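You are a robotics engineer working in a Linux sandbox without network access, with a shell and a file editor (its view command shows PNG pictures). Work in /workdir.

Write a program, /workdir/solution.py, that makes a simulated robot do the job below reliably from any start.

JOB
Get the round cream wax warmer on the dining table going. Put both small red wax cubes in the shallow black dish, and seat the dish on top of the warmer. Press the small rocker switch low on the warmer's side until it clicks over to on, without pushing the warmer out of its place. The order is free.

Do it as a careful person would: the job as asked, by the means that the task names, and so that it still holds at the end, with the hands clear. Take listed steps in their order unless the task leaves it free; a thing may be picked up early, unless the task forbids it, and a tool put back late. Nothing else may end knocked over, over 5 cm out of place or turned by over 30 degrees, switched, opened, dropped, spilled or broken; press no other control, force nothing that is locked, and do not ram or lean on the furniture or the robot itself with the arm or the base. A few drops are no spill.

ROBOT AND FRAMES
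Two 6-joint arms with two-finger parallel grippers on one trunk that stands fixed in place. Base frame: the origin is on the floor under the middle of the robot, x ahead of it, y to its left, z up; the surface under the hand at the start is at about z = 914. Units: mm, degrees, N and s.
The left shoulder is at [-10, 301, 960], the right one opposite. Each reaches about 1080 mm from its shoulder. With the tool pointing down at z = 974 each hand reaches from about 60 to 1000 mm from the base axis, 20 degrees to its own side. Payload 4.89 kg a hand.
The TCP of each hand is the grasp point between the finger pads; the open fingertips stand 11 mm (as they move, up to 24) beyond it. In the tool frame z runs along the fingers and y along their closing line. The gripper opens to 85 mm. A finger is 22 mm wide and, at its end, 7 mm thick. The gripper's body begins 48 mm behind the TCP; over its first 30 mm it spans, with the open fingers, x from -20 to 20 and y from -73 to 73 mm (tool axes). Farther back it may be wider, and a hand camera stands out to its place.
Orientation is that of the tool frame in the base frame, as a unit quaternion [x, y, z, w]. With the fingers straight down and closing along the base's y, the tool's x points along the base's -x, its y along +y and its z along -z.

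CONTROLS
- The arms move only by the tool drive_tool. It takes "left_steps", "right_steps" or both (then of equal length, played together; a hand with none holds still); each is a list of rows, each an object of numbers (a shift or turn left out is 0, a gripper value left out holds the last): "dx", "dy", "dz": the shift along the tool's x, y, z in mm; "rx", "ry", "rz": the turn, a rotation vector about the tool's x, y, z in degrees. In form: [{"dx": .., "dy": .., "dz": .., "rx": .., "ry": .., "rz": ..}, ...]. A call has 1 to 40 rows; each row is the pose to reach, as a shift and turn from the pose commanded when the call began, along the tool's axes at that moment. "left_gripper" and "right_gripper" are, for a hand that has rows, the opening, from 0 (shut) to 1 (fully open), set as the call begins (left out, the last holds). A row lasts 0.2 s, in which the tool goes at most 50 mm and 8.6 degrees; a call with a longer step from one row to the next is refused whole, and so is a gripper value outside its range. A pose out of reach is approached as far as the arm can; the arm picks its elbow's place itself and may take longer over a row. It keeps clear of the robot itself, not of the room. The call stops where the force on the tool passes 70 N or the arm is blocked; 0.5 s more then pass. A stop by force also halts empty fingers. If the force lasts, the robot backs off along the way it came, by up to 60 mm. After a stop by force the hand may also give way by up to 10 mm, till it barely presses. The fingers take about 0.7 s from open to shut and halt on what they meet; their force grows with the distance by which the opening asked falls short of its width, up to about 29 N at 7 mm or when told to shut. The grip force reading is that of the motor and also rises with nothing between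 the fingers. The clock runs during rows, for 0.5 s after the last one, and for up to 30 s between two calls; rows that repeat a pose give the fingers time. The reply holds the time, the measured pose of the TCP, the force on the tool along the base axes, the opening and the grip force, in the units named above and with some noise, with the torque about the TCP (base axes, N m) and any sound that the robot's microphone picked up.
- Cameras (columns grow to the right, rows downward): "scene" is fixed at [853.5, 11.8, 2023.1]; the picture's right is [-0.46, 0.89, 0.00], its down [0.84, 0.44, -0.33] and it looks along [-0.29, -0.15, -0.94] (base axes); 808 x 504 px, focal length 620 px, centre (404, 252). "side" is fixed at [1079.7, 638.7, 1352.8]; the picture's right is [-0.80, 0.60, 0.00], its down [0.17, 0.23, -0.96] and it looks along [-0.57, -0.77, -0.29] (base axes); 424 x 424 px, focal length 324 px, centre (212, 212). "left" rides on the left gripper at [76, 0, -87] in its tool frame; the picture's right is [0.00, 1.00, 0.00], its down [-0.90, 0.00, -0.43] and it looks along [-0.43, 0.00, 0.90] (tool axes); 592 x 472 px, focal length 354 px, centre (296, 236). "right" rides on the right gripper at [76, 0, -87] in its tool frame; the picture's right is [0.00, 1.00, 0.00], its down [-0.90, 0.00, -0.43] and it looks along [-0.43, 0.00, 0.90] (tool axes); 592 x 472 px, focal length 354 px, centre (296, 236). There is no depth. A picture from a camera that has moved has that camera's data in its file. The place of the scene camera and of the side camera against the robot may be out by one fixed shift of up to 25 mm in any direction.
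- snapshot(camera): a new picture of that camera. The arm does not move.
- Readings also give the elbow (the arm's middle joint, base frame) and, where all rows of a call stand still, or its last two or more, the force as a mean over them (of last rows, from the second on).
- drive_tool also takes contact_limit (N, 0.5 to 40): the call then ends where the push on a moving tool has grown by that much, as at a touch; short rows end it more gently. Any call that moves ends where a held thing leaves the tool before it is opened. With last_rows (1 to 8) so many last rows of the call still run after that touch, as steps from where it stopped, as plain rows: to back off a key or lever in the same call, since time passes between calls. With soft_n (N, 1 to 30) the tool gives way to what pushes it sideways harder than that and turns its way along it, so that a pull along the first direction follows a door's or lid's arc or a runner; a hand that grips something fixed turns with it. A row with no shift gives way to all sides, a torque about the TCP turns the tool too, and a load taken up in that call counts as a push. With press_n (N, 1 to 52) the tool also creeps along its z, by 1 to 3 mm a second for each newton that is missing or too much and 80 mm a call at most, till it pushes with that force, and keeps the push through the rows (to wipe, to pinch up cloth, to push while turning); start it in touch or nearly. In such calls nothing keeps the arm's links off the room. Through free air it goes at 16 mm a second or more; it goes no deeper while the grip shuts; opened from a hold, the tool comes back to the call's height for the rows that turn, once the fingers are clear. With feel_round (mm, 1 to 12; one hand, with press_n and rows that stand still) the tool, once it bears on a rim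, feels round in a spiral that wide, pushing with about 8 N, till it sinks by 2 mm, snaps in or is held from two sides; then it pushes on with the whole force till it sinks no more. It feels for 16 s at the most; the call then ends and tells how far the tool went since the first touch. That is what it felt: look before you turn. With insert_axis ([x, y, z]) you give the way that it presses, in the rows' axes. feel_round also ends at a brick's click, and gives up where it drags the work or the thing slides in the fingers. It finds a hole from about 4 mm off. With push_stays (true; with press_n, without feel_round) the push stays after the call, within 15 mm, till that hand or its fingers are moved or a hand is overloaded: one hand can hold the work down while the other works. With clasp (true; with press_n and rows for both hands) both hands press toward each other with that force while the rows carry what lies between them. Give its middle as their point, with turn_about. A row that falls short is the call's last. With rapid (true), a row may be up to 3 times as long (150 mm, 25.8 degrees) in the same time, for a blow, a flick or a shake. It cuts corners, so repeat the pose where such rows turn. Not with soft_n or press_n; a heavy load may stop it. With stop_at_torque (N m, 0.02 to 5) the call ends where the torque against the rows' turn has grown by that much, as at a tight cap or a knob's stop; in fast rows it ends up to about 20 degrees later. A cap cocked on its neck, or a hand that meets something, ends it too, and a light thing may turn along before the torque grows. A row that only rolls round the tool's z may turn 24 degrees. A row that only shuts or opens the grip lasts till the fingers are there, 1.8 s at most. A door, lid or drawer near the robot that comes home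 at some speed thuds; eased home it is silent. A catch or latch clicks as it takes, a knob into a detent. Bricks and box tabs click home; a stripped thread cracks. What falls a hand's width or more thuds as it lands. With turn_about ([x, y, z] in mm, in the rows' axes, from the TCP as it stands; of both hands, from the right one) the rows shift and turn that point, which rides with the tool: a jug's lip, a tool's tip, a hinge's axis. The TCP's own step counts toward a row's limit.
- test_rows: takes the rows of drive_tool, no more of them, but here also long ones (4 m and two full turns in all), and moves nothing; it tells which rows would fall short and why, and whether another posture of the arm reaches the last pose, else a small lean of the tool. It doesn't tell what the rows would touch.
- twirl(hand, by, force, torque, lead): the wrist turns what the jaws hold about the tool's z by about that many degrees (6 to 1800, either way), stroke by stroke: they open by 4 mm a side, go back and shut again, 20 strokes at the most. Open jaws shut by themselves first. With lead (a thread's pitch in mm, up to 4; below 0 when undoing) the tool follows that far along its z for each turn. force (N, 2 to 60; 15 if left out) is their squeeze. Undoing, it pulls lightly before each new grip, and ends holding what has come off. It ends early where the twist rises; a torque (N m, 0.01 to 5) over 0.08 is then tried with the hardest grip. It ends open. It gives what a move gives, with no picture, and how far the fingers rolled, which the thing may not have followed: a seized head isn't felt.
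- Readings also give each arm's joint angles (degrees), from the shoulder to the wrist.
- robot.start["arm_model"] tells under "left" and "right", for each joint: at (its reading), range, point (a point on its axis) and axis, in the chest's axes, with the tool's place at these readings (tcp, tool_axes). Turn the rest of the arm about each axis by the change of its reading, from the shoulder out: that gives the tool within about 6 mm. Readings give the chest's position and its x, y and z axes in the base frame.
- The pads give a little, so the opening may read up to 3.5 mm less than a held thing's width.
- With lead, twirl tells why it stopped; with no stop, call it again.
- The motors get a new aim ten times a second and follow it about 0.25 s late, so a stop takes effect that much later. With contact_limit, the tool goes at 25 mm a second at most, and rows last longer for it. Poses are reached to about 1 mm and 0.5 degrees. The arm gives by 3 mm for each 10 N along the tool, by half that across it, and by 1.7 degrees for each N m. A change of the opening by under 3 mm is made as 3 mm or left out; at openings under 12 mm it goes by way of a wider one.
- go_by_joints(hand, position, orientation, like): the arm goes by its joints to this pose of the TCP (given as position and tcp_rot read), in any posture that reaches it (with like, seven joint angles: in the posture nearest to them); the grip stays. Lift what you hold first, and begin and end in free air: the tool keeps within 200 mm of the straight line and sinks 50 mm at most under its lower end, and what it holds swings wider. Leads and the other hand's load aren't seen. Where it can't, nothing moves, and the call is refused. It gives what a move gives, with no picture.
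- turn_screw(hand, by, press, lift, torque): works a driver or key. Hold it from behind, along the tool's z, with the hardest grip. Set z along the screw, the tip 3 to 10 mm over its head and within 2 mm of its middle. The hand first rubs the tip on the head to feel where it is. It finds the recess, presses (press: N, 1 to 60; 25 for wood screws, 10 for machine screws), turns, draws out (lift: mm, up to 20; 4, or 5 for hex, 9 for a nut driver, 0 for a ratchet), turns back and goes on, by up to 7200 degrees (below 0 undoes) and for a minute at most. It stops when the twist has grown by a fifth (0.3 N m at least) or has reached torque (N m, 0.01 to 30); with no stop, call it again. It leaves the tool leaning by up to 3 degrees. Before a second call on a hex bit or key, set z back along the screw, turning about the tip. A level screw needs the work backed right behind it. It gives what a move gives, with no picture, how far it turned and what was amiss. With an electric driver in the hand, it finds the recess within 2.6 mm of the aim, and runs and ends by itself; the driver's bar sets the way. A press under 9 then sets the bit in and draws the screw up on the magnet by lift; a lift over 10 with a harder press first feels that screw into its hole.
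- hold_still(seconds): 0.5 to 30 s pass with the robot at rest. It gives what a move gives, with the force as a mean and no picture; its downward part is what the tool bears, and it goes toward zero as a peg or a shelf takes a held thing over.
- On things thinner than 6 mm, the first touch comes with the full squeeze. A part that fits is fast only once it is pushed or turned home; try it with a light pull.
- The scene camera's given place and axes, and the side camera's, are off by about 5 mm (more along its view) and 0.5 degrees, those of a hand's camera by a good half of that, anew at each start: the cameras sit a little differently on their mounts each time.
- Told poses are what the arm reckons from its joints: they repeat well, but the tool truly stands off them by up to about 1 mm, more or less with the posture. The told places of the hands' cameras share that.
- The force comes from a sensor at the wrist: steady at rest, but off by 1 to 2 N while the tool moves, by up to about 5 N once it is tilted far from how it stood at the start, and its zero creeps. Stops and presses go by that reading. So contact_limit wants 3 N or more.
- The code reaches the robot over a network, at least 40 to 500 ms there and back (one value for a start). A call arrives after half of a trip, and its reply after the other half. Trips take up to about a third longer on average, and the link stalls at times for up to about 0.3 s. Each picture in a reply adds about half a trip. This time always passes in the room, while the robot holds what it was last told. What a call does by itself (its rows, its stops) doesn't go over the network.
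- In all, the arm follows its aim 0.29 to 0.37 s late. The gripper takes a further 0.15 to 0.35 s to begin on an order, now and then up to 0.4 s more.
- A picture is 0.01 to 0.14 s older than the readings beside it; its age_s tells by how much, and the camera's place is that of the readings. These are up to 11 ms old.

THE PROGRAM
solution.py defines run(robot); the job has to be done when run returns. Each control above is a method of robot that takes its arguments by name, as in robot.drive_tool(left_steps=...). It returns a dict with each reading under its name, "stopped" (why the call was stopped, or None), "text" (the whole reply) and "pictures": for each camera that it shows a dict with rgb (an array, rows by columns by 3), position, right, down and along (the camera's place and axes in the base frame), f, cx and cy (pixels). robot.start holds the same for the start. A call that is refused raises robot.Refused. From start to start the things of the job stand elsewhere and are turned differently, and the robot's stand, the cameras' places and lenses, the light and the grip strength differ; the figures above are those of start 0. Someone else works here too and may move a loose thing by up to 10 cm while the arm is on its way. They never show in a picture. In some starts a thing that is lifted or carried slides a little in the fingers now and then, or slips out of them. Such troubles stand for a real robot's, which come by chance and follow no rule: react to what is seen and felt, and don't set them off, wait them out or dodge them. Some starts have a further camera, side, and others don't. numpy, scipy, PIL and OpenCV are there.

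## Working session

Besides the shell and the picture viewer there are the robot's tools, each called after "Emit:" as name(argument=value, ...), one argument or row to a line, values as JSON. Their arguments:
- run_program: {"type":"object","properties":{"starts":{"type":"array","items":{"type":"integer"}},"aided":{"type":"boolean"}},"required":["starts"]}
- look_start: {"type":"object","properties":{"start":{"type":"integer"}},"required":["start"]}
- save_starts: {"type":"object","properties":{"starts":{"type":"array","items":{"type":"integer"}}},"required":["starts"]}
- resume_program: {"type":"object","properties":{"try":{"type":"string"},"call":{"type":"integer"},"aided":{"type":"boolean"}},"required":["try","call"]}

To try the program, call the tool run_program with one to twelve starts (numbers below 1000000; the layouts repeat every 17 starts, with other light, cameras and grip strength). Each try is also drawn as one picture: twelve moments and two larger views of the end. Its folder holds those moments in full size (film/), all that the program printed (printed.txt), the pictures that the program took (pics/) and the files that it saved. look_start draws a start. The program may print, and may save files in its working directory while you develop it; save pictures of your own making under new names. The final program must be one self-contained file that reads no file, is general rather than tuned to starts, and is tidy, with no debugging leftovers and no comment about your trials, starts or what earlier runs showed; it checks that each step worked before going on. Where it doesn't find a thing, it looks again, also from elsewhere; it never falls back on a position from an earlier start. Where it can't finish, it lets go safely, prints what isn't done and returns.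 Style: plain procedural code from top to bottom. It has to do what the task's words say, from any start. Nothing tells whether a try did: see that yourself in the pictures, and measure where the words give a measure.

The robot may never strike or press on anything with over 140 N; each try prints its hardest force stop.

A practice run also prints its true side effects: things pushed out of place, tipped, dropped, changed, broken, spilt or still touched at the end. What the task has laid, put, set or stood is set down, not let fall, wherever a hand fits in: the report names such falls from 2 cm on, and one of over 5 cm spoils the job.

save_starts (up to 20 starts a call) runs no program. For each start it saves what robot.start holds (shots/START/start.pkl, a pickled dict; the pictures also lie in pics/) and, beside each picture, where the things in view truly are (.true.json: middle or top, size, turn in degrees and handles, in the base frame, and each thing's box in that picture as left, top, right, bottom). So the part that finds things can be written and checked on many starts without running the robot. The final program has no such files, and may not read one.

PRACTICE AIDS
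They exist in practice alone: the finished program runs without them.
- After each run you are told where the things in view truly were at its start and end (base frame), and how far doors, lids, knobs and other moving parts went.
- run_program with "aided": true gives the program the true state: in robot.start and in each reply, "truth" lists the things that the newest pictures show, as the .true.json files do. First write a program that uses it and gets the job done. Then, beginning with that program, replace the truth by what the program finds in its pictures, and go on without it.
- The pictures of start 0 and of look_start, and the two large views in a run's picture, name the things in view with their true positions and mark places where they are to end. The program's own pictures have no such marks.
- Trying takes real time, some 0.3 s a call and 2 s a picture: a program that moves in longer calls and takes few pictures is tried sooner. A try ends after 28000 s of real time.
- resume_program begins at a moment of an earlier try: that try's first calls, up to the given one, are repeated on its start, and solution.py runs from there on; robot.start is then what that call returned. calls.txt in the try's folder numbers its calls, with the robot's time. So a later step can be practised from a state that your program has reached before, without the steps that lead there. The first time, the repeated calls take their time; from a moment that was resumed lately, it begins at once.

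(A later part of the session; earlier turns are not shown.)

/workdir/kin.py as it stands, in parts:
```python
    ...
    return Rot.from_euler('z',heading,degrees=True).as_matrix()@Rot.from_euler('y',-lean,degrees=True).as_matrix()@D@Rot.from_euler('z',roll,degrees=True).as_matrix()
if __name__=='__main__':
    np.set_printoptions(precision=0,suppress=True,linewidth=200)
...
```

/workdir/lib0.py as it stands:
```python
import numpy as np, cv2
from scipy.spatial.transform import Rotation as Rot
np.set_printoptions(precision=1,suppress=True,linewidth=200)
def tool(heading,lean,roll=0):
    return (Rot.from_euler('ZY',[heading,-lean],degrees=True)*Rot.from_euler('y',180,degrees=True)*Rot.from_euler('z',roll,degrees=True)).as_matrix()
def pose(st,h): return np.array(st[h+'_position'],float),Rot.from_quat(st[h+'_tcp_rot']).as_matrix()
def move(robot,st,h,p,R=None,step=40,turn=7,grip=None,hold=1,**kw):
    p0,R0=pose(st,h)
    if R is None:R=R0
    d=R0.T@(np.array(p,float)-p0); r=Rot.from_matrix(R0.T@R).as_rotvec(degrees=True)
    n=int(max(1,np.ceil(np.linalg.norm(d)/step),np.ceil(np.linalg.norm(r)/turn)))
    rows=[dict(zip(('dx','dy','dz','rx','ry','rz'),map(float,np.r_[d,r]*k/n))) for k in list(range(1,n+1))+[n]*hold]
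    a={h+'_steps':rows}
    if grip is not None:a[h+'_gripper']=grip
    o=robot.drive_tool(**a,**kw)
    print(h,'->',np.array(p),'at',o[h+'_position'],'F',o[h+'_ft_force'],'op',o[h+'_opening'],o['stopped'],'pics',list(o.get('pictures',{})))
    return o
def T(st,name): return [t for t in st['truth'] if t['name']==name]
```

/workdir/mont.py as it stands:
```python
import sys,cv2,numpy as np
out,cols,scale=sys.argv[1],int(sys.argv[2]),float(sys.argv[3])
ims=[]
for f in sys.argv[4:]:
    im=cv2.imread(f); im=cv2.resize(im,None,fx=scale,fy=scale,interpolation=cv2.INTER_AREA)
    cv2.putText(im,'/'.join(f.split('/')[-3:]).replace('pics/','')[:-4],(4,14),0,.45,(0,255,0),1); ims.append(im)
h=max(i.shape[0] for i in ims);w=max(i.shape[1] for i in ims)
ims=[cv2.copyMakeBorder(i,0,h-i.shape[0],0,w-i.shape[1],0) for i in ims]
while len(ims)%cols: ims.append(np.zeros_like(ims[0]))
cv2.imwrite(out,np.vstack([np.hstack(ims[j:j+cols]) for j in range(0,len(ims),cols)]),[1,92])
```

View /workdir/pics/a.jpg

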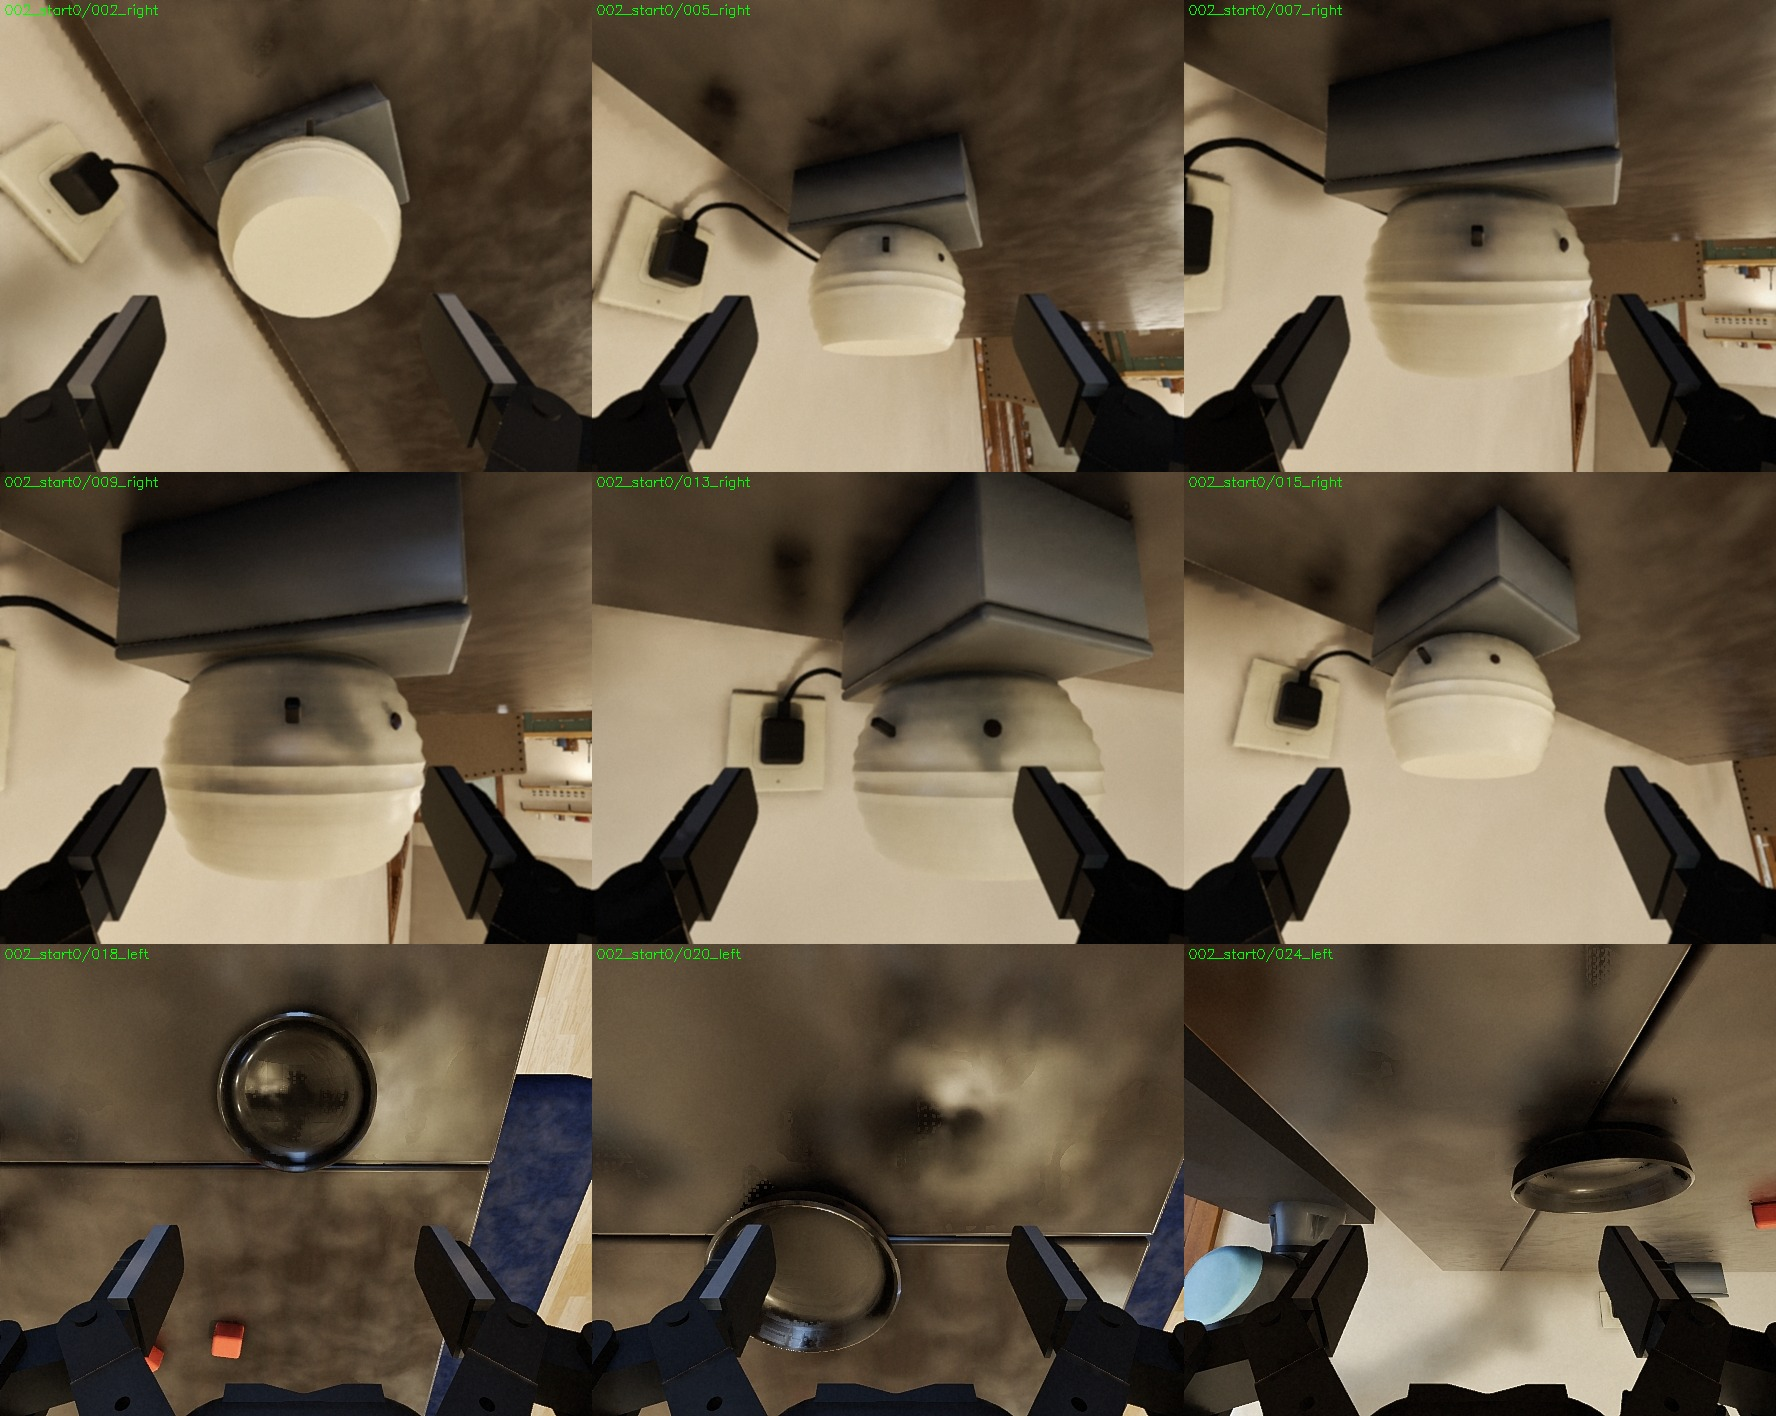

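```bash
cd /workdir; cat > viz.py <<'E'
import json,cv2,numpy as np,pickle
def load(f):
    c=json.load(open(f[:-4]+'.json'))
    c={k:(np.array(v) if isinstance(v,list) else v) for k,v in c.items()}
    c['rgb']=cv2.imread(f)[:,:,::-1].copy(); return c
def proj(c,P):
    d=np.asarray(P,float)-c['position']; z=d@c['along']
    return np.stack([c['cx']+c['f']*(d@c['right'])/z,c['cy']+c['f']*(d@c['down'])/z],-1)
def plane(c,o,u,v,w,h,s):
    """picture on the plane through o; u to the right, v up; s px a mm"""
    a,b=np.meshgrid((np.arange(w*s)+.5)/s-w/2,h/2-(np.arange(h*s)+.5)/s)
    P=np.array(o)+a[...,None]*np.array(u)+b[...,None]*np.array(v)
    q=(proj(c,P)-.5).astype(np.float32)
    return cv2.remap(c['rgb'],q[...,0],q[...,1],cv2.INTER_CUBIC)[:,:,::-1].copy()
def grid(im,s,g):
    h,w=im.shape[:2]
    for x in np.arange(w/2%(s*g),w,s*g):
        for y in np.arange(h/2%(s*g),h,s*g): cv2.circle(im,(int(x),int(y)),1,(0,255,0),-1)
    cv2.circle(im,(w//2,h//2),3,(0,0,255),1); return im
def gam(im,g=.55): return (255*(im/255.)**g).astype(np.uint8)
E
python3 - <<'E'
from viz import *
r='runs/002_start0/pics/'
out=np.array([-.94,.342,0]);side=np.array([.342,.94,0]);up=np.array([0,0,1.])
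pv=np.array([794,-409.6,1007.])
a=grid(gam(plane(load(r+'013_right.png'),pv,out,up,40,40,10)),10,5)
b=grid(gam(plane(load(r+'009_right.png'),pv+out*8,-side,up,40,40,10)),10,5)
c=grid(gam(plane(load(r+'015_right.png'),pv,out,up,40,40,10)),10,5)
d=grid(gam(plane(load(r+'002_right.png'),pv-up*3,out,side,40,40,10)),10,5)
e=grid(gam(plane(load(r+'009_right.png'),[850,-430,1022],-side,up,160,120,5)),5,10)
f=grid(gam(plane(load(r+'024_left.png'),[493,148,924],[-1,0,0],up,160,120,5),.4),5,10)
cv2.imwrite('pics/a.jpg',np.vstack([np.hstack([a,b,c,d]),np.hstack([e,f])]))
E
```

```text
(no output)
```

View /workdir/pics/a.jpg

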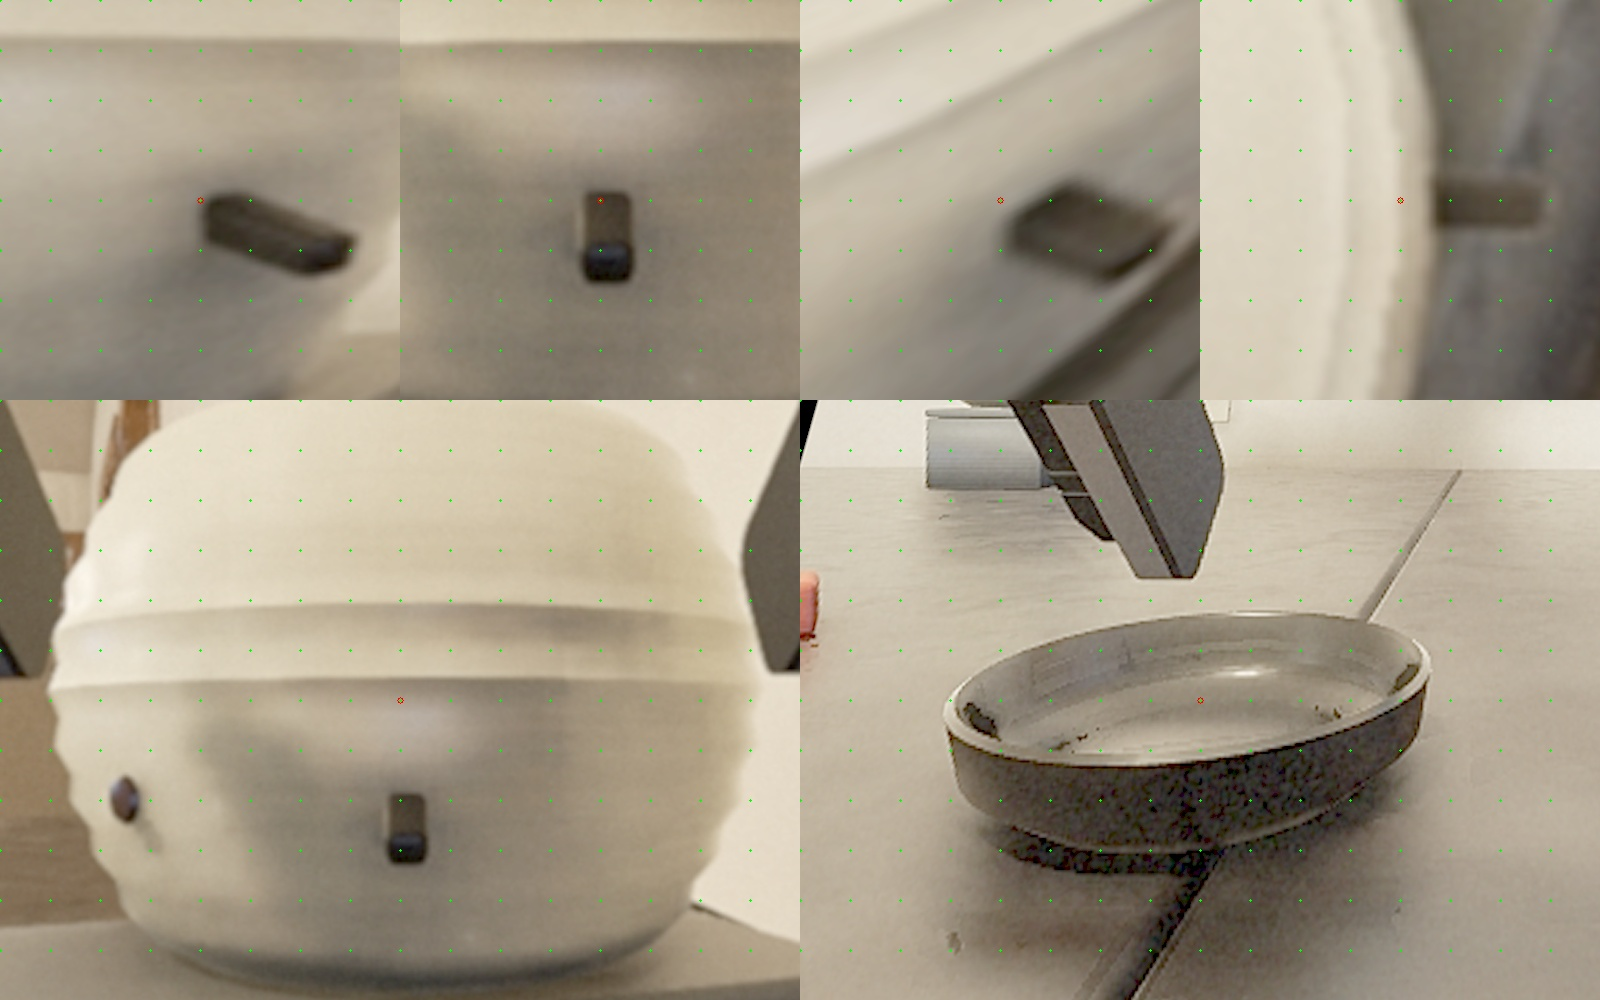

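```bash
cd /workdir; python3 - <<'E'
from viz import *
ims=[]
for i,h in ((0,'left'),(0,'right'),(5,'right'),(7,'left')):
    c=pickle.load(open(f'shots/{i}/start.pkl','rb'))['pictures'][h]
    im=gam(c['rgb'][262:472,:,::-1],.6)
    im=np.hstack([im[:,20:200],im[:,392:572]])
    ims.append(cv2.resize(im,None,fx=2.2,fy=2.2,interpolation=cv2.INTER_CUBIC))
cv2.imwrite('pics/a.jpg',np.vstack([np.hstack(ims[:2]),np.hstack(ims[2:])]))
E
python3 mont.py pics/b.jpg 2 0.8 runs/002_start0/film/04*.png runs/002_start0/film/05*.png runs/002_start0/film/10*.png runs/002_start0/film/11*.png
```

```text
(no output)
```

View /workdir/pics/a.jpg

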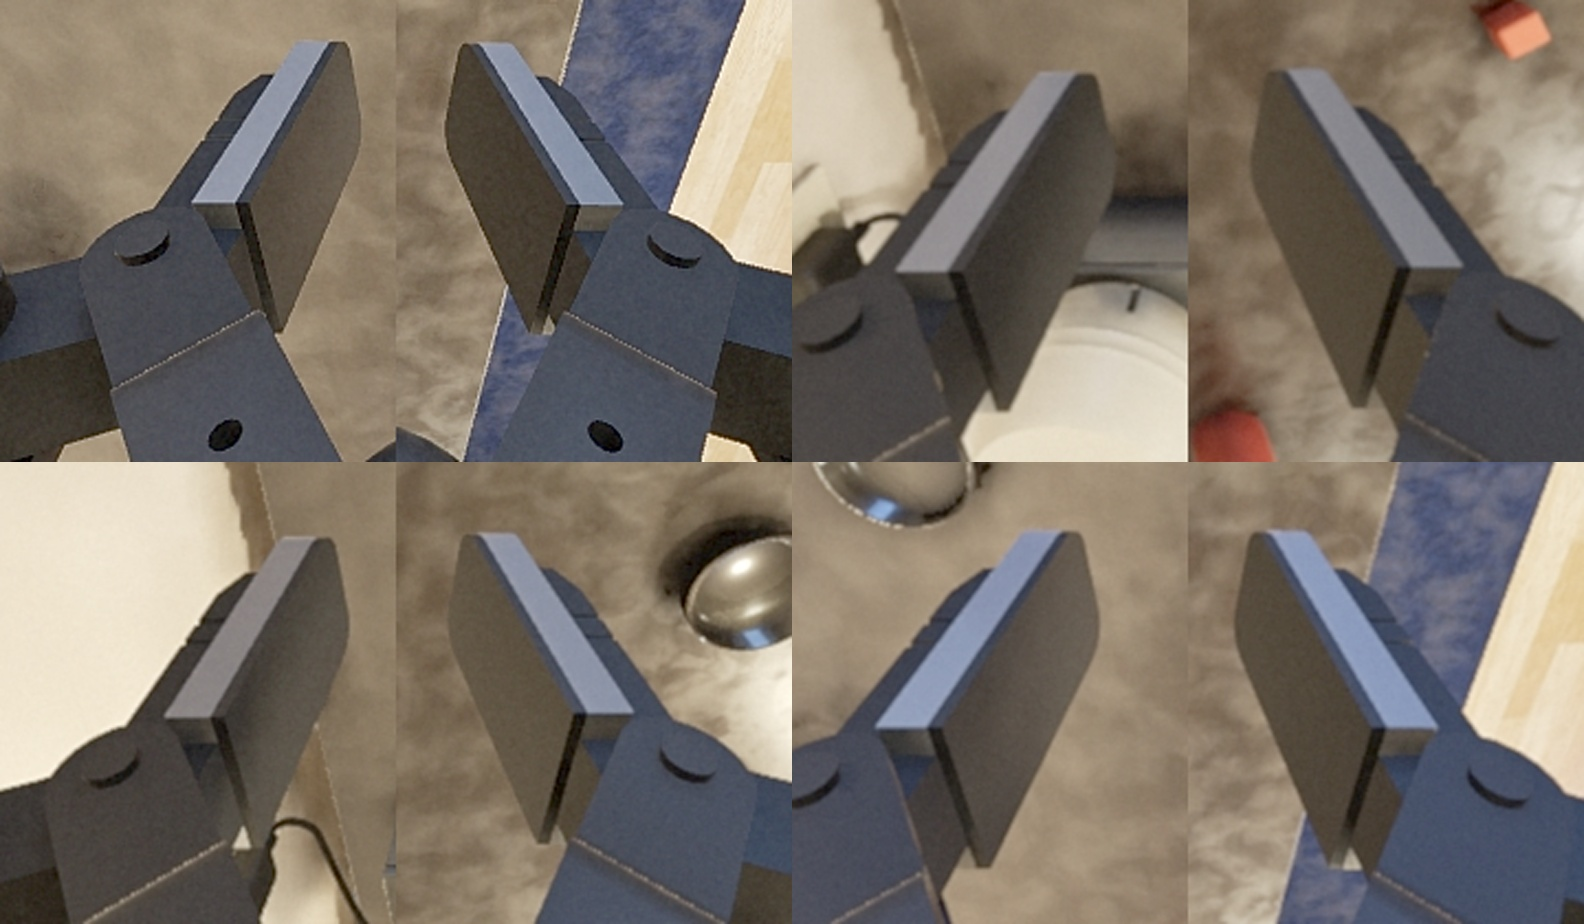

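View /workdir/pics/b.jpg

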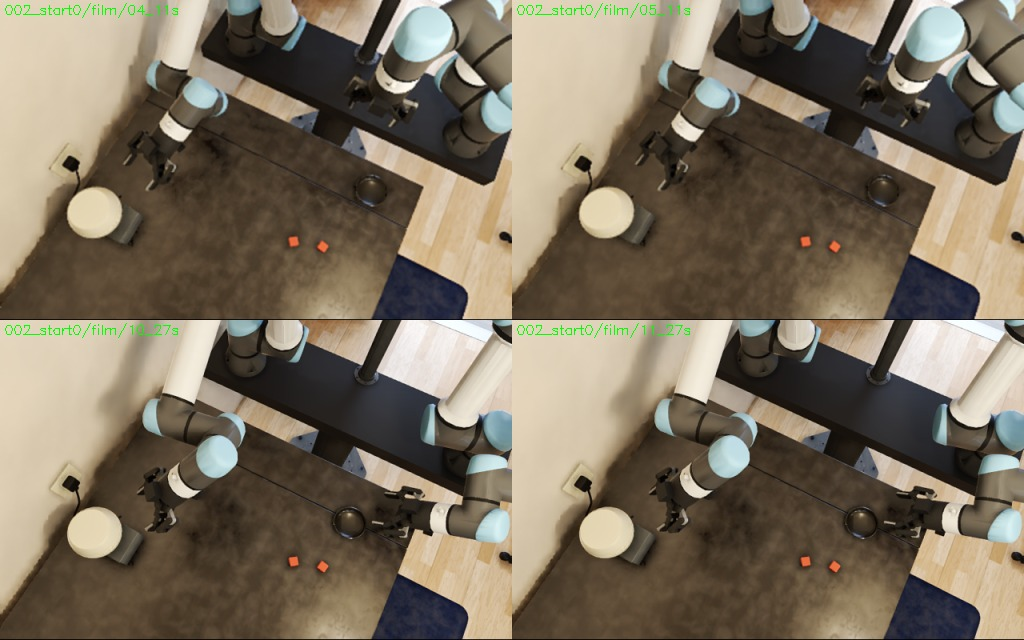

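Emit:
save_starts(
  starts=[20,21,22,23,24,25,26,27,28,29,30,31,32,33,34,35,36,37,38,39],
)

```text
shots/20: start.pkl, pics/000_scene.true.json, pics/000_right.true.json, pics/000_left.true.json, pics/000_side.true.json
shots/21: start.pkl, pics/000_scene.true.json, pics/000_right.true.json, pics/000_left.true.json, pics/000_side.true.json
shots/22: start.pkl, pics/000_scene.true.json, pics/000_right.true.json, pics/000_left.true.json, pics/000_side.true.json
shots/23: start.pkl, pics/000_scene.true.json, pics/000_right.true.json, pics/000_left.true.json, pics/000_side.true.json
shots/24: start.pkl, pics/000_scene.true.json, pics/000_right.true.json, pics/000_left.true.json, pics/000_side.true.json
shots/25: start.pkl, pics/000_scene.true.json, pics/000_right.true.json, pics/000_left.true.json, pics/000_side.true.json
shots/26: start.pkl, pics/000_scene.true.json, pics/000_right.true.json, pics/000_left.true.json, pics/000_side.true.json
shots/27: start.pkl, pics/000_scene.true.json, pics/000_right.true.json, pics/000_left.true.json, pics/000_side.true.json
shots/28: start.pkl, pics/000_scene.true.json, pics/000_right.true.json, pics/000_left.true.json, pics/000_side.true.json
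shots/29: start.pkl, pics/000_scene.true.json, pics/000_right.true.json, pics/000_left.true.json, pics/000_side.true.json
shots/30: start.pkl, pics/000_scene.true.json, pics/000_right.true.json, pics/000_left.true.json, pics/000_side.true.json
shots/31: start.pkl, pics/000_scene.true.json, pics/000_right.true.json, pics/000_left.true.json, pics/000_side.true.json
shots/32: start.pkl, pics/000_scene.true.json, pics/000_right.true.json, pics/000_left.true.json, pics/000_side.true.json
shots/33: start.pkl, pics/000_scene.true.json, pics/000_right.true.json, pics/000_left.true.json, pics/000_side.true.json
shots/34: start.pkl, pics/000_scene.true.json, pics/000_right.true.json, pics/000_left.true.json, pics/000_side.true.json
shots/35: start.pkl, pics/000_scene.true.json, pics/000_right.true.json, pics/000_left.true.json, pics/000_side.true.json
shots/36: start.pkl, pics/000_scene.true.json, pics/000_right.true.json, pics/000_left.true.json, pics/000_side.true.json
shots/37: start.pkl, pics/000_scene.true.json, pics/000_right.true.json, pics/000_left.true.json, pics/000_side.true.json
shots/38: start.pkl, pics/000_scene.true.json, pics/000_right.true.json, pics/000_left.true.json, pics/000_side.true.json
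shots/39: start.pkl, pics/000_scene.true.json, pics/000_right.true.json, pics/000_left.true.json, pics/000_side.true.json
```

```bash
cd /workdir; cat > cal.py <<'E'
from viz import *
from scipy.spatial.transform import Rotation as Rot
from scipy.optimize import least_squares
from scipy.ndimage import map_coordinates
np.set_printoptions(precision=2,suppress=True,linewidth=200)
def intool(s,h):
    c=s['pictures'][h]; p=np.array(s[h+'_position']); R=Rot.from_quat(s[h+'_tcp_rot']).as_matrix()
    return R.T@(c['position']-p), R.T@np.c_[c['right'],c['down'],c['along']]
def edges(m,half=42.6):
    yo,yi,zb,zt,xf,xn=m
    E=[]
    for s in(1,-1):
        E+=[([xn,s*(half+yo),zb+3],[xn,s*(half+yo),zt-8],[0,-s,0],1,10),
            ([xn,s*(half+yi),zb+3],[xn,s*(half+yi),zt-3],[0,s,0],1,12),
            ([xn,s*(half+yi+1),zb],[xn,s*(half+yo-1),zb],[0,0,1],1,6),
            ([xn,s*(half+yi+1),zt],[xn,s*(half+yo-1),zt],[0,0,-1],0,5),
            ([xf,s*half,zb+3],[xf,s*half,zt-3],[1,0,0],0,10)]
    P=[];D=[];N=[];pol=[];idx=[]
    for k,(a,b,n,pl,cnt) in enumerate(E):
        a,b=np.array(a,float),np.array(b,float)
        for t in np.linspace(0,1,cnt): P.append(a+t*(b-a));D.append((b-a)/np.linalg.norm(b-a));N.append(n);pol.append(pl);idx.append(k%5)
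    return np.array(P),np.array(D),np.array(N,float),np.array(pol),np.array(idx)
C0=np.array([76.,0,-87]); 
def px(P,C,A,f=354.5):
    q=(P-C)@A; return np.array([296,236])+f*q[...,:2]/q[...,2:]
def normals(P,D,N,C,A):
    q=px(P,C,A); d=px(P+D,C,A)-q; n=np.c_[-d[:,1],d[:,0]]; n/=np.linalg.norm(n,axis=1)[:,None]
    return n*np.sign(((px(P+N,C,A)-q)*n).sum(1))[:,None]
def samp(im,q): return map_coordinates(im,[q[...,1]-.5,q[...,0]-.5],order=1,mode='nearest')
def coarse(rgb,C,A,m):
    g=np.log(cv2.GaussianBlur(rgb.astype(np.float32).mean(2),(0,0),1.5)+15)
    gx,gy=cv2.Sobel(g,-1,1,0)/8,cv2.Sobel(g,-1,0,1)/8
    P,D,N,pol,_=edges(m); n=normals(P,D,N,C,A)
    T=np.stack(np.meshgrid(np.arange(-9,9.1,.6),np.arange(-9,9.1,.6),np.arange(-18,18.1,1.)),-1).reshape(-1,3)@A.T
    q=px(P[None],(C+T)[:,None],A).astype(int); u=q[...,0].clip(0,591);v=q[...,1].clip(0,471)
    e=gx[v,u]*n[:,0]+gy[v,u]*n[:,1]; e=np.where(pol,e,abs(e)).clip(-.06,.06).mean(1)
    return T[e.argmax()],e.max()
def findedges(rgb,C,A,m,w=2.5):
    g=cv2.GaussianBlur(rgb.astype(np.float32).mean(2),(0,0),1.0)
    P,D,N,pol,idx=edges(m); n=normals(P,D,N,C,A); q=px(P,C,A)
    s=np.arange(-w,w+.01,.1); pts=q[:,None]+s[None,:,None]*n[:,None]
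    e=samp(g,pts+.7*n[:,None])-samp(g,pts-.7*n[:,None]); e=np.where(pol[:,None],e,abs(e))
    k=e.argmax(1); ok=(k>0)&(k<len(s)-1)&(e.max(1)>2)
    return q+s[k][:,None]*n,n,ok
if __name__=='__main__':
    m=np.array([7.5,1.3,-26.5,8,-11,11.]); data=[]
    for i in range(40):
        s=pickle.load(open(f'shots/{i}/start.pkl','rb'))
        for h in('left','right'):
            C,A=intool(s,h); t,e=coarse(s['pictures'][h]['rgb'],C,A,m); data.append([s['pictures'][h]['rgb'],C,A,np.r_[t,0,0,0],e,i,h])
    print(data[0][1:3], np.mean([d[1] for d in data],0),np.std([d[1] for d in data],0)); print('coarse',np.mean([d[3][:3]@d[2] for d in data],0),np.std([d[3][:3]@d[2] for d in data],0),np.sort([d[4] for d in data])[[0,1,2,40]]*100)
    for it in range(4):
        ob=[findedges(d[0],d[1]+d[3][:3],Rot.from_rotvec(d[3][3:],degrees=True).as_matrix()@d[2],m,3.5 if it==0 else 2.5) for d in data]
        def r1(x,m,d,o):
            P=edges(m)[0] if len(m)==6 else m
            e=((px(P,d[1]+x[:3],Rot.from_rotvec(x[3:],degrees=True).as_matrix()@d[2])-o[0])*o[1]).sum(1)*o[2]/.4
            return np.r_[e/(1+e*e/4)**.25,x[:3]/4,x[3:]/.3]
        def res(x):
            P=edges(x[:6])[0]
            return np.concatenate([r1(x[6+6*k:12+6*k],P,d,o) for k,(d,o) in enumerate(zip(data,ob))])
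        n=len(r1(data[0][3],m,data[0],ob[0])); sp=np.zeros((n*len(data),6+6*len(data)),bool); sp[:,:6]=1
        for k in range(len(data)): sp[k*n:(k+1)*n,6+6*k:12+6*k]=1
        r=least_squares(res,np.r_[m,np.concatenate([d[3] for d in data])],jac_sparsity=sp,max_nfev=25)
        m=r.x[:6]
        for k,d in enumerate(data): d[3]=r.x[6+6*k:12+6*k]
        X=np.array([np.r_[d[3][:3]@d[2],d[3][3:]@d[2]] for d in data])
        print(m,'rms',np.sqrt((r.fun**2).mean()),'mean',X.mean(0),'sd',X.std(0),'max',abs(X).max(0))
    pickle.dump([d[1:] for d in data],open('cal.pkl','wb'))
    ims=[]
    for d in [data[k] for k in np.argsort([d[4] for d in data])[[0,1,2,40]]]:
        im=cv2.resize(gam(d[0][:,:,::-1],.6),None,fx=2,fy=2)
        for q in px(edges(m)[0],d[1]+d[3][:3],Rot.from_rotvec(d[3][3:],degrees=True).as_matrix()@d[2]): cv2.circle(im,tuple((q*2).astype(int)),1,(0,255,0),-1)
        ims.append(np.hstack([im[524:924,60:400],im[524:924,784:1124]]))
    cv2.imwrite('pics/a.jpg',np.vstack([np.hstack(ims[:2]),np.hstack(ims[2:])]))
E
time python3 cal.py
```

```text
[array([ 76.5,   0.2, -86.3]), array([[-0.  , -0.9 , -0.43],
       [ 1.  , -0.  ,  0.  ],
       [-0.  , -0.43,  0.9 ]])] [ 76.31   0.02 -86.3 ] [0.44 0.39 0.33]
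coarse [-0.13  0.13 -1.38] [1.89 1.85 4.07] [5.12 5.19 5.24 5.62]
[  6.69   1.54 -25.61   8.67 -10.82  11.03] rms 0.7387714924732363 mean [-0.04  0.01 -0.13  0.03 -0.04 -0.  ] sd [1.79 1.95 4.03 0.23 0.19 0.18] max [ 5.51  5.34 10.13  0.71  0.53  0.47]
[  6.72   1.57 -25.55   8.83 -10.84  10.97] rms 0.5416398258985218 mean [-0.09  0.01 -0.09  0.02 -0.02 -0.01] sd [1.78 1.94 4.03 0.22 0.2  0.19] max [ 5.62  5.41 10.06  0.53  0.52  0.47]
[  6.71   1.56 -25.56   8.81 -10.85  10.98] rms 0.5407302775148009 mean [-0.09  0.01 -0.08  0.02 -0.02 -0.01] sd [1.79 1.94 4.03 0.22 0.19 0.19] max [ 5.63  5.44 10.05  0.48  0.51  0.47]
[  6.72   1.57 -25.54   8.84 -10.85  10.96] rms 0.5401093862485921 mean [-0.09  0.01 -0.07  0.02 -0.02 -0.02] sd [1.78 1.94 4.03 0.22 0.19 0.19] max [ 5.65  5.43 10.06  0.48  0.5   0.47]
real	0m23.358s
user	0m20.165s
sys	0m2.885s
```

View /workdir/pics/a.jpg

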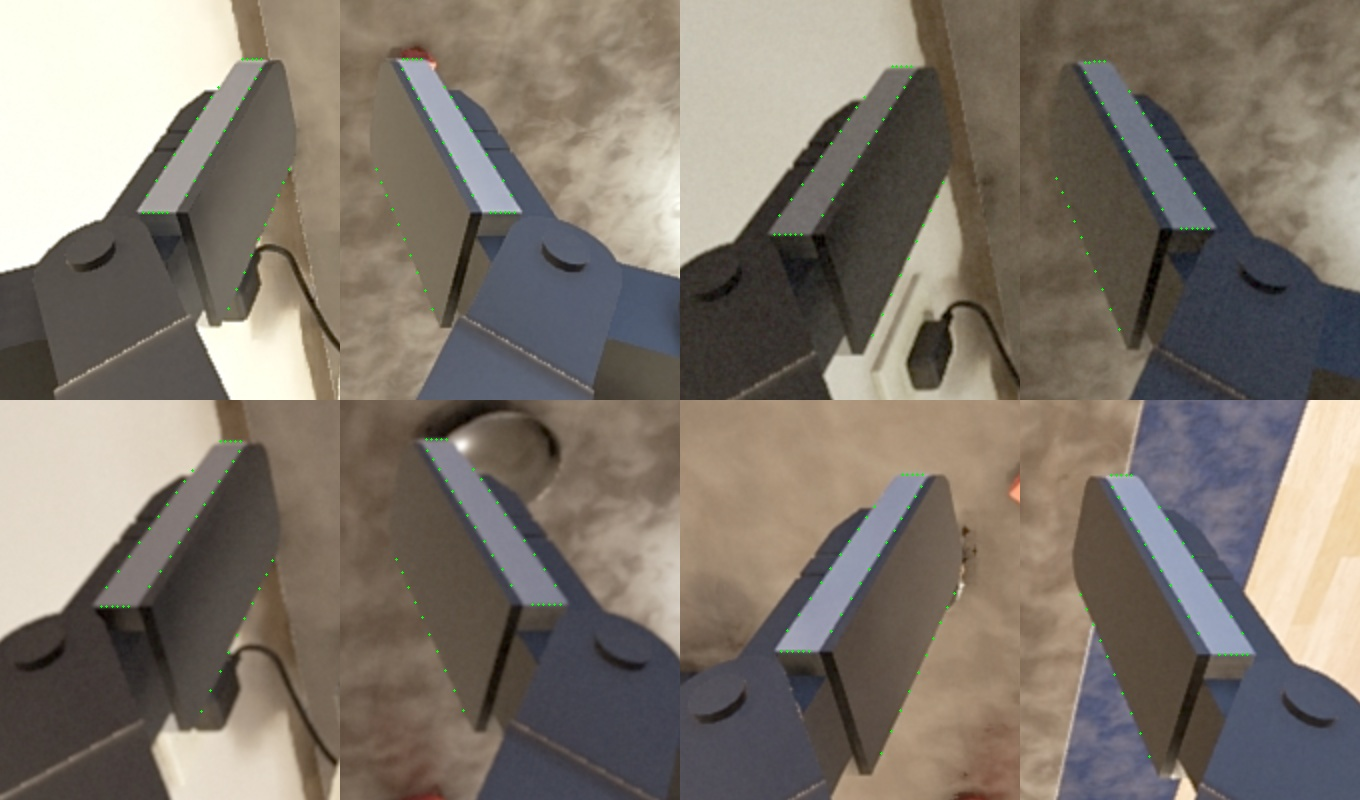

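```bash
cd /workdir; cat lib0.py > solution.py; cat >> solution.py <<'E'
def u(a): return np.array([np.cos(np.radians(a)),np.sin(np.radians(a)),0])
Z=np.array([0,0,1.])
def snap(robot,h='right'):
    o=robot.snapshot(camera=h)
    print('   truth',[(t['name'][4:],t['centre'],t.get('tilt',t.get('now'))) for t in o['truth'] if t['name'] in('wax cube','wax dish','wax warmer','wax warmer switch')]); return o
def run(robot):
    st=robot.start; h='right'
    W=np.array(T(st,'wax warmer')[0]['centre']); sw=np.array(T(st,'wax warmer switch')[0]['pivot']); D=np.array(T(st,'wax dish')[0]['centre'])
    st=move(robot,st,'left',[370,380,1260],tool(0,0))
    C=np.array(T(st if 'truth' in st else robot.start,'wax cube')[1]['centre']) if 0 else np.array([762.,-42,923])
    st=move(robot,st,h,C+[10,0,130],tool(21,0),grip=46/85); o=snap(robot)
    st=move(robot,st,h,C+[0,0,48],tool(21,0)); o=snap(robot)
    c=min(T(o,'wax cube'),key=lambda t:np.linalg.norm(t['centre']-C)); C=np.array(c['centre']); yaw=(c['yaw']+20)%90-20
    st=move(robot,st,h,C+[0,0,48],tool(yaw,0))
    st=move(robot,st,h,C+[0,0,17.5],contact_limit=5,step=10); o=snap(robot)
    st=move(robot,st,h,C+[0,0,17.5],grip=0,hold=4); print(st['right_gripper_force'])
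    st=move(robot,st,h,C+[0,0,52.5],step=10); o=snap(robot); D=np.array(T(o,'wax dish')[0]['centre'])
    st=move(robot,st,h,D*[1,1,0]+u(-70)*14+[0,0,975.5],tool(-70,0),step=20); o=snap(robot); D=np.array(T(o,'wax dish')[0]['centre'])
    st=move(robot,st,h,D*[1,1,0]+u(-70)*14+[0,0,965.5],tool(-70,0),step=20)
    st=move(robot,st,h,D*[1,1,0]+u(-70)*14+[0,0,940],step=3,contact_limit=3); print(st['text']); o=snap(robot)
    st=move(robot,st,h,st[h+'_position'],grip=34/85,hold=3)
    st=move(robot,st,h,D+[0,0,130],step=20); o=snap(robot); D=np.array(T(o,'wax dish')[0]['centre'])
    R=tool(20,10,90); tip=D*[1,1,0]-u(20)*42+Z*924
    st=move(robot,st,h,tip-R[:,2]*54,R,grip=20/85); o=snap(robot); D=np.array(T(o,'wax dish')[0]['centre']); tip=D*[1,1,0]-u(20)*42+Z*924
    st=move(robot,st,h,tip-R[:,2]*44,R)
    st=move(robot,st,h,tip-R[:,2]*17,R,step=3,contact_limit=3); o=snap(robot)
    st=move(robot,st,h,st[h+'_position']-R[:,2]*1.5,R)
    g=np.array(st[h+'_position'])
    st=move(robot,st,h,g,R,grip=0,hold=4); print(st['right_gripper_force']); o=snap(robot)
    st=move(robot,st,h,g+Z*30,R,step=8); o=snap(robot)
    R=tool(-25,10,90); off=(g-D)@u(20); zz=g[2]-914
    P=W*[1,1,0]+u(-25)*off+Z*(1067+zz)
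    st=move(robot,st,h,P-u(-25)*160-Z*120,R,step=20); o=snap(robot)
    st=move(robot,st,h,P-u(-25)*160+Z*15,R,step=20)
    st=move(robot,st,h,P+Z*15,R,step=20); o=snap(robot)
    st=move(robot,st,h,P-Z*5,R,step=2,contact_limit=3); o=snap(robot)
    st=move(robot,st,h,st[h+'_position'],grip=16/85,hold=3); o=snap(robot)
    st=move(robot,st,h,P-R[:,2]*40,R,step=10); o=snap(robot)
    st=move(robot,st,h,W+[-50,20,170],tool(-20,15),grip=1); o=snap(robot)
    st=move(robot,st,h,sw-u(-20)*130+Z*120,tool(-20,35))
    R=tool(-20,58)
    def at(r,z): return W*[1,1,0]-u(-20)*r+Z*z-R@[-11,0,23]
    st=move(robot,st,h,at(100,1015),R,grip=0); o=snap(robot)
    st=move(robot,st,h,at(90,990),R,step=10); o=snap(robot)
    st=move(robot,st,h,at(65,990),R,step=4,contact_limit=4); o=snap(robot)
    for z in range(993,1010,2):
        st=move(robot,st,h,at(65+max(0,z-996)*.1,z),R,contact_limit=8); print(z,[l for l in st['text'].split('\n') if 'oun' in l or 'lick' in l],st.get('sound')); o=snap(robot)
        if T(o,'wax warmer switch')[0]['now']>35: break
    print(st['text'],list(st))
    st=move(robot,st,h,at(110,1000),R,step=10)
    st=move(robot,st,h,at(100,1035),R,grip=1); o=snap(robot)
E
```

```text
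(no output)
```

Emit:
run_program(
  starts=[2],
  aided=true,
)

```text
start 2: the program crashed; ended at 65 s after 51 calls; force stops 0; side effects: none; picture: runs/004_start2/film.png
truly, at the start (base frame, mm): wax cube middle [821.0, 150.0, 923.0], turned -89.0 degrees; wax dish middle [677.0, -116.0, 924.0], turned 91.0 degrees; wax cube middle [762.0, -42.0, 923.0], turned -69.0 degrees; wax warmer middle [950.0, -480.0, 1022.0], turned -170.0 degrees; wax warmer switch middle [889.0, -458.0, 1005.0], turned to -0.0 degrees (shut 0.0, open 40.0)
truly, at the end (base frame, mm): wax cube middle [821.0, 150.0, 923.0], turned -89.0 degrees; wax dish middle [949.0, -479.0, 1077.0], turned 44.0 degrees; wax cube middle [943.0, -493.0, 1080.0], turned 154.0 degrees; wax warmer middle [950.0, -480.0, 1022.0], turned -170.0 degrees; pocket change tin lid middle [943.0, -475.0, 973.0], turned to -0.0 degrees (shut 0.0, open 108.0); pocket change tin middle [941.0, -475.0, 941.0], turned 90.0 degrees; wax warmer cord middle [937.0, -588.0, 960.0]; wax warmer plug middle [870.0, -638.0, 1000.0], turned 180.0 degrees
truly, parts that move: wax warmer switch turns from 0 (shut) to 40 (open) degrees: -0 at the start, -0 to -0 on the way, -0 at the end; pocket change tin lid turns from 0 (shut) to 108 (open) degrees: -0 at the start, -0 to -0 on the way, -0 at the end
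)]
right -> [ 909.5 -460.4 1101.7] at [909.6, -460.5, 1101.8] F [-0.5, -0.2, -0.5] op 15.6 None pics []
   truth [('cube', [821.0, 150.0, 923.0], 0), ('dish', [949.0, -479.0, 1077.0], 0), ('cube', [943.0, -493.0, 1080.0], 0), ('warmer', [950.0, -480.0, 1022.0], 0), ('warmer switch', [889.0, -458.0, 1005.0], -0.0)]
right -> [ 903.  -458.1 1134.7] at [902.3, -458.2, 1135.1] F [-0.4, -0.1, -0.1] op 15.6 None pics []
   truth [('cube', [821.0, 150.0, 923.0], 0), ('dish', [949.0, -479.0, 1077.0], 0), ('cube', [943.0, -493.0, 1080.0], 0), ('warmer', [950.0, -480.0, 1022.0], 0), ('warmer switch', [889.0, -458.0, 1005.0], -0.0)]
right -> [ 900. -460. 1192.] at [900.6, -460.6, 1191.7] F [-0.7, 0.1, 0.1] op 85.2 None pics []
   truth [('cube', [821.0, 150.0, 923.0], 0), ('dish', [949.0, -479.0, 1077.0], 0), ('cube', [943.0, -493.0, 1080.0], 0), ('warmer', [950.0, -480.0, 1022.0], 0), ('warmer switch', [889.0, -458.0, 1005.0], -0.0)]
right -> [ 771.8 -415.5 1127. ] at [770.9, -415.3, 1126.8] F [-0.5, 0.1, 0.7] op 85.2 None pics []
right -> [ 832.2 -437.1 1017.9] at [832.2, -437.3, 1018.3] F [-0.5, -0.2, 0.8] op 0.0 None pics []
   truth [('cube', [821.0, 150.0, 923.0], 0), ('dish', [949.0, -479.0, 1077.0], 0), ('cube', [943.0, -493.0, 1080.0], 0), ('warmer', [950.0, -480.0, 1022.0], 0)]
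right -> [ 841.6 -440.6  992.9] at [841.9, -440.6, 992.8] F [-0.2, -0.8, 0.5] op 0.0 None pics []
   truth [('cube', [821.0, 150.0, 923.0], 0), ('dish', [949.0, -479.0, 1077.0], 0), ('cube', [943.0, -493.0, 1080.0], 0), ('warmer', [950.0, -480.0, 1022.0], 0)]
right -> [ 865.1 -449.1  992.9] at [864.7, -449.6, 992.7] F [0.0, 0.1, 0.5] op 0.0 None pics []
   truth [('cube', [821.0, 150.0, 923.0], 0), ('dish', [949.0, -479.0, 1077.0], 0), ('cube', [943.0, -493.0, 1080.0], 0), ('warmer', [950.0, -480.0, 1022.0], 0)]
right -> [ 865.1 -449.1  995.9] at [865.7, -448.8, 995.5] F [-0.8, -0.3, 0.2] op 0.0 None pics []
993 [] None
   truth [('cube', [821.0, 150.0, 923.0], 0), ('dish', [949.0, -479.0, 1077.0], 0), ('cube', [943.0, -493.0, 1080.0], 0), ('warmer', [950.0, -480.0, 1022.0], 0)]
Traceback (most recent call last):
  File "solution.py", line 66, in run
    if T(o,'wax warmer switch')[0]['now']>35: break
       ~~~~~~~~~~~~~~~~~~~~~~~~^^^
IndexError: list index out of range
```

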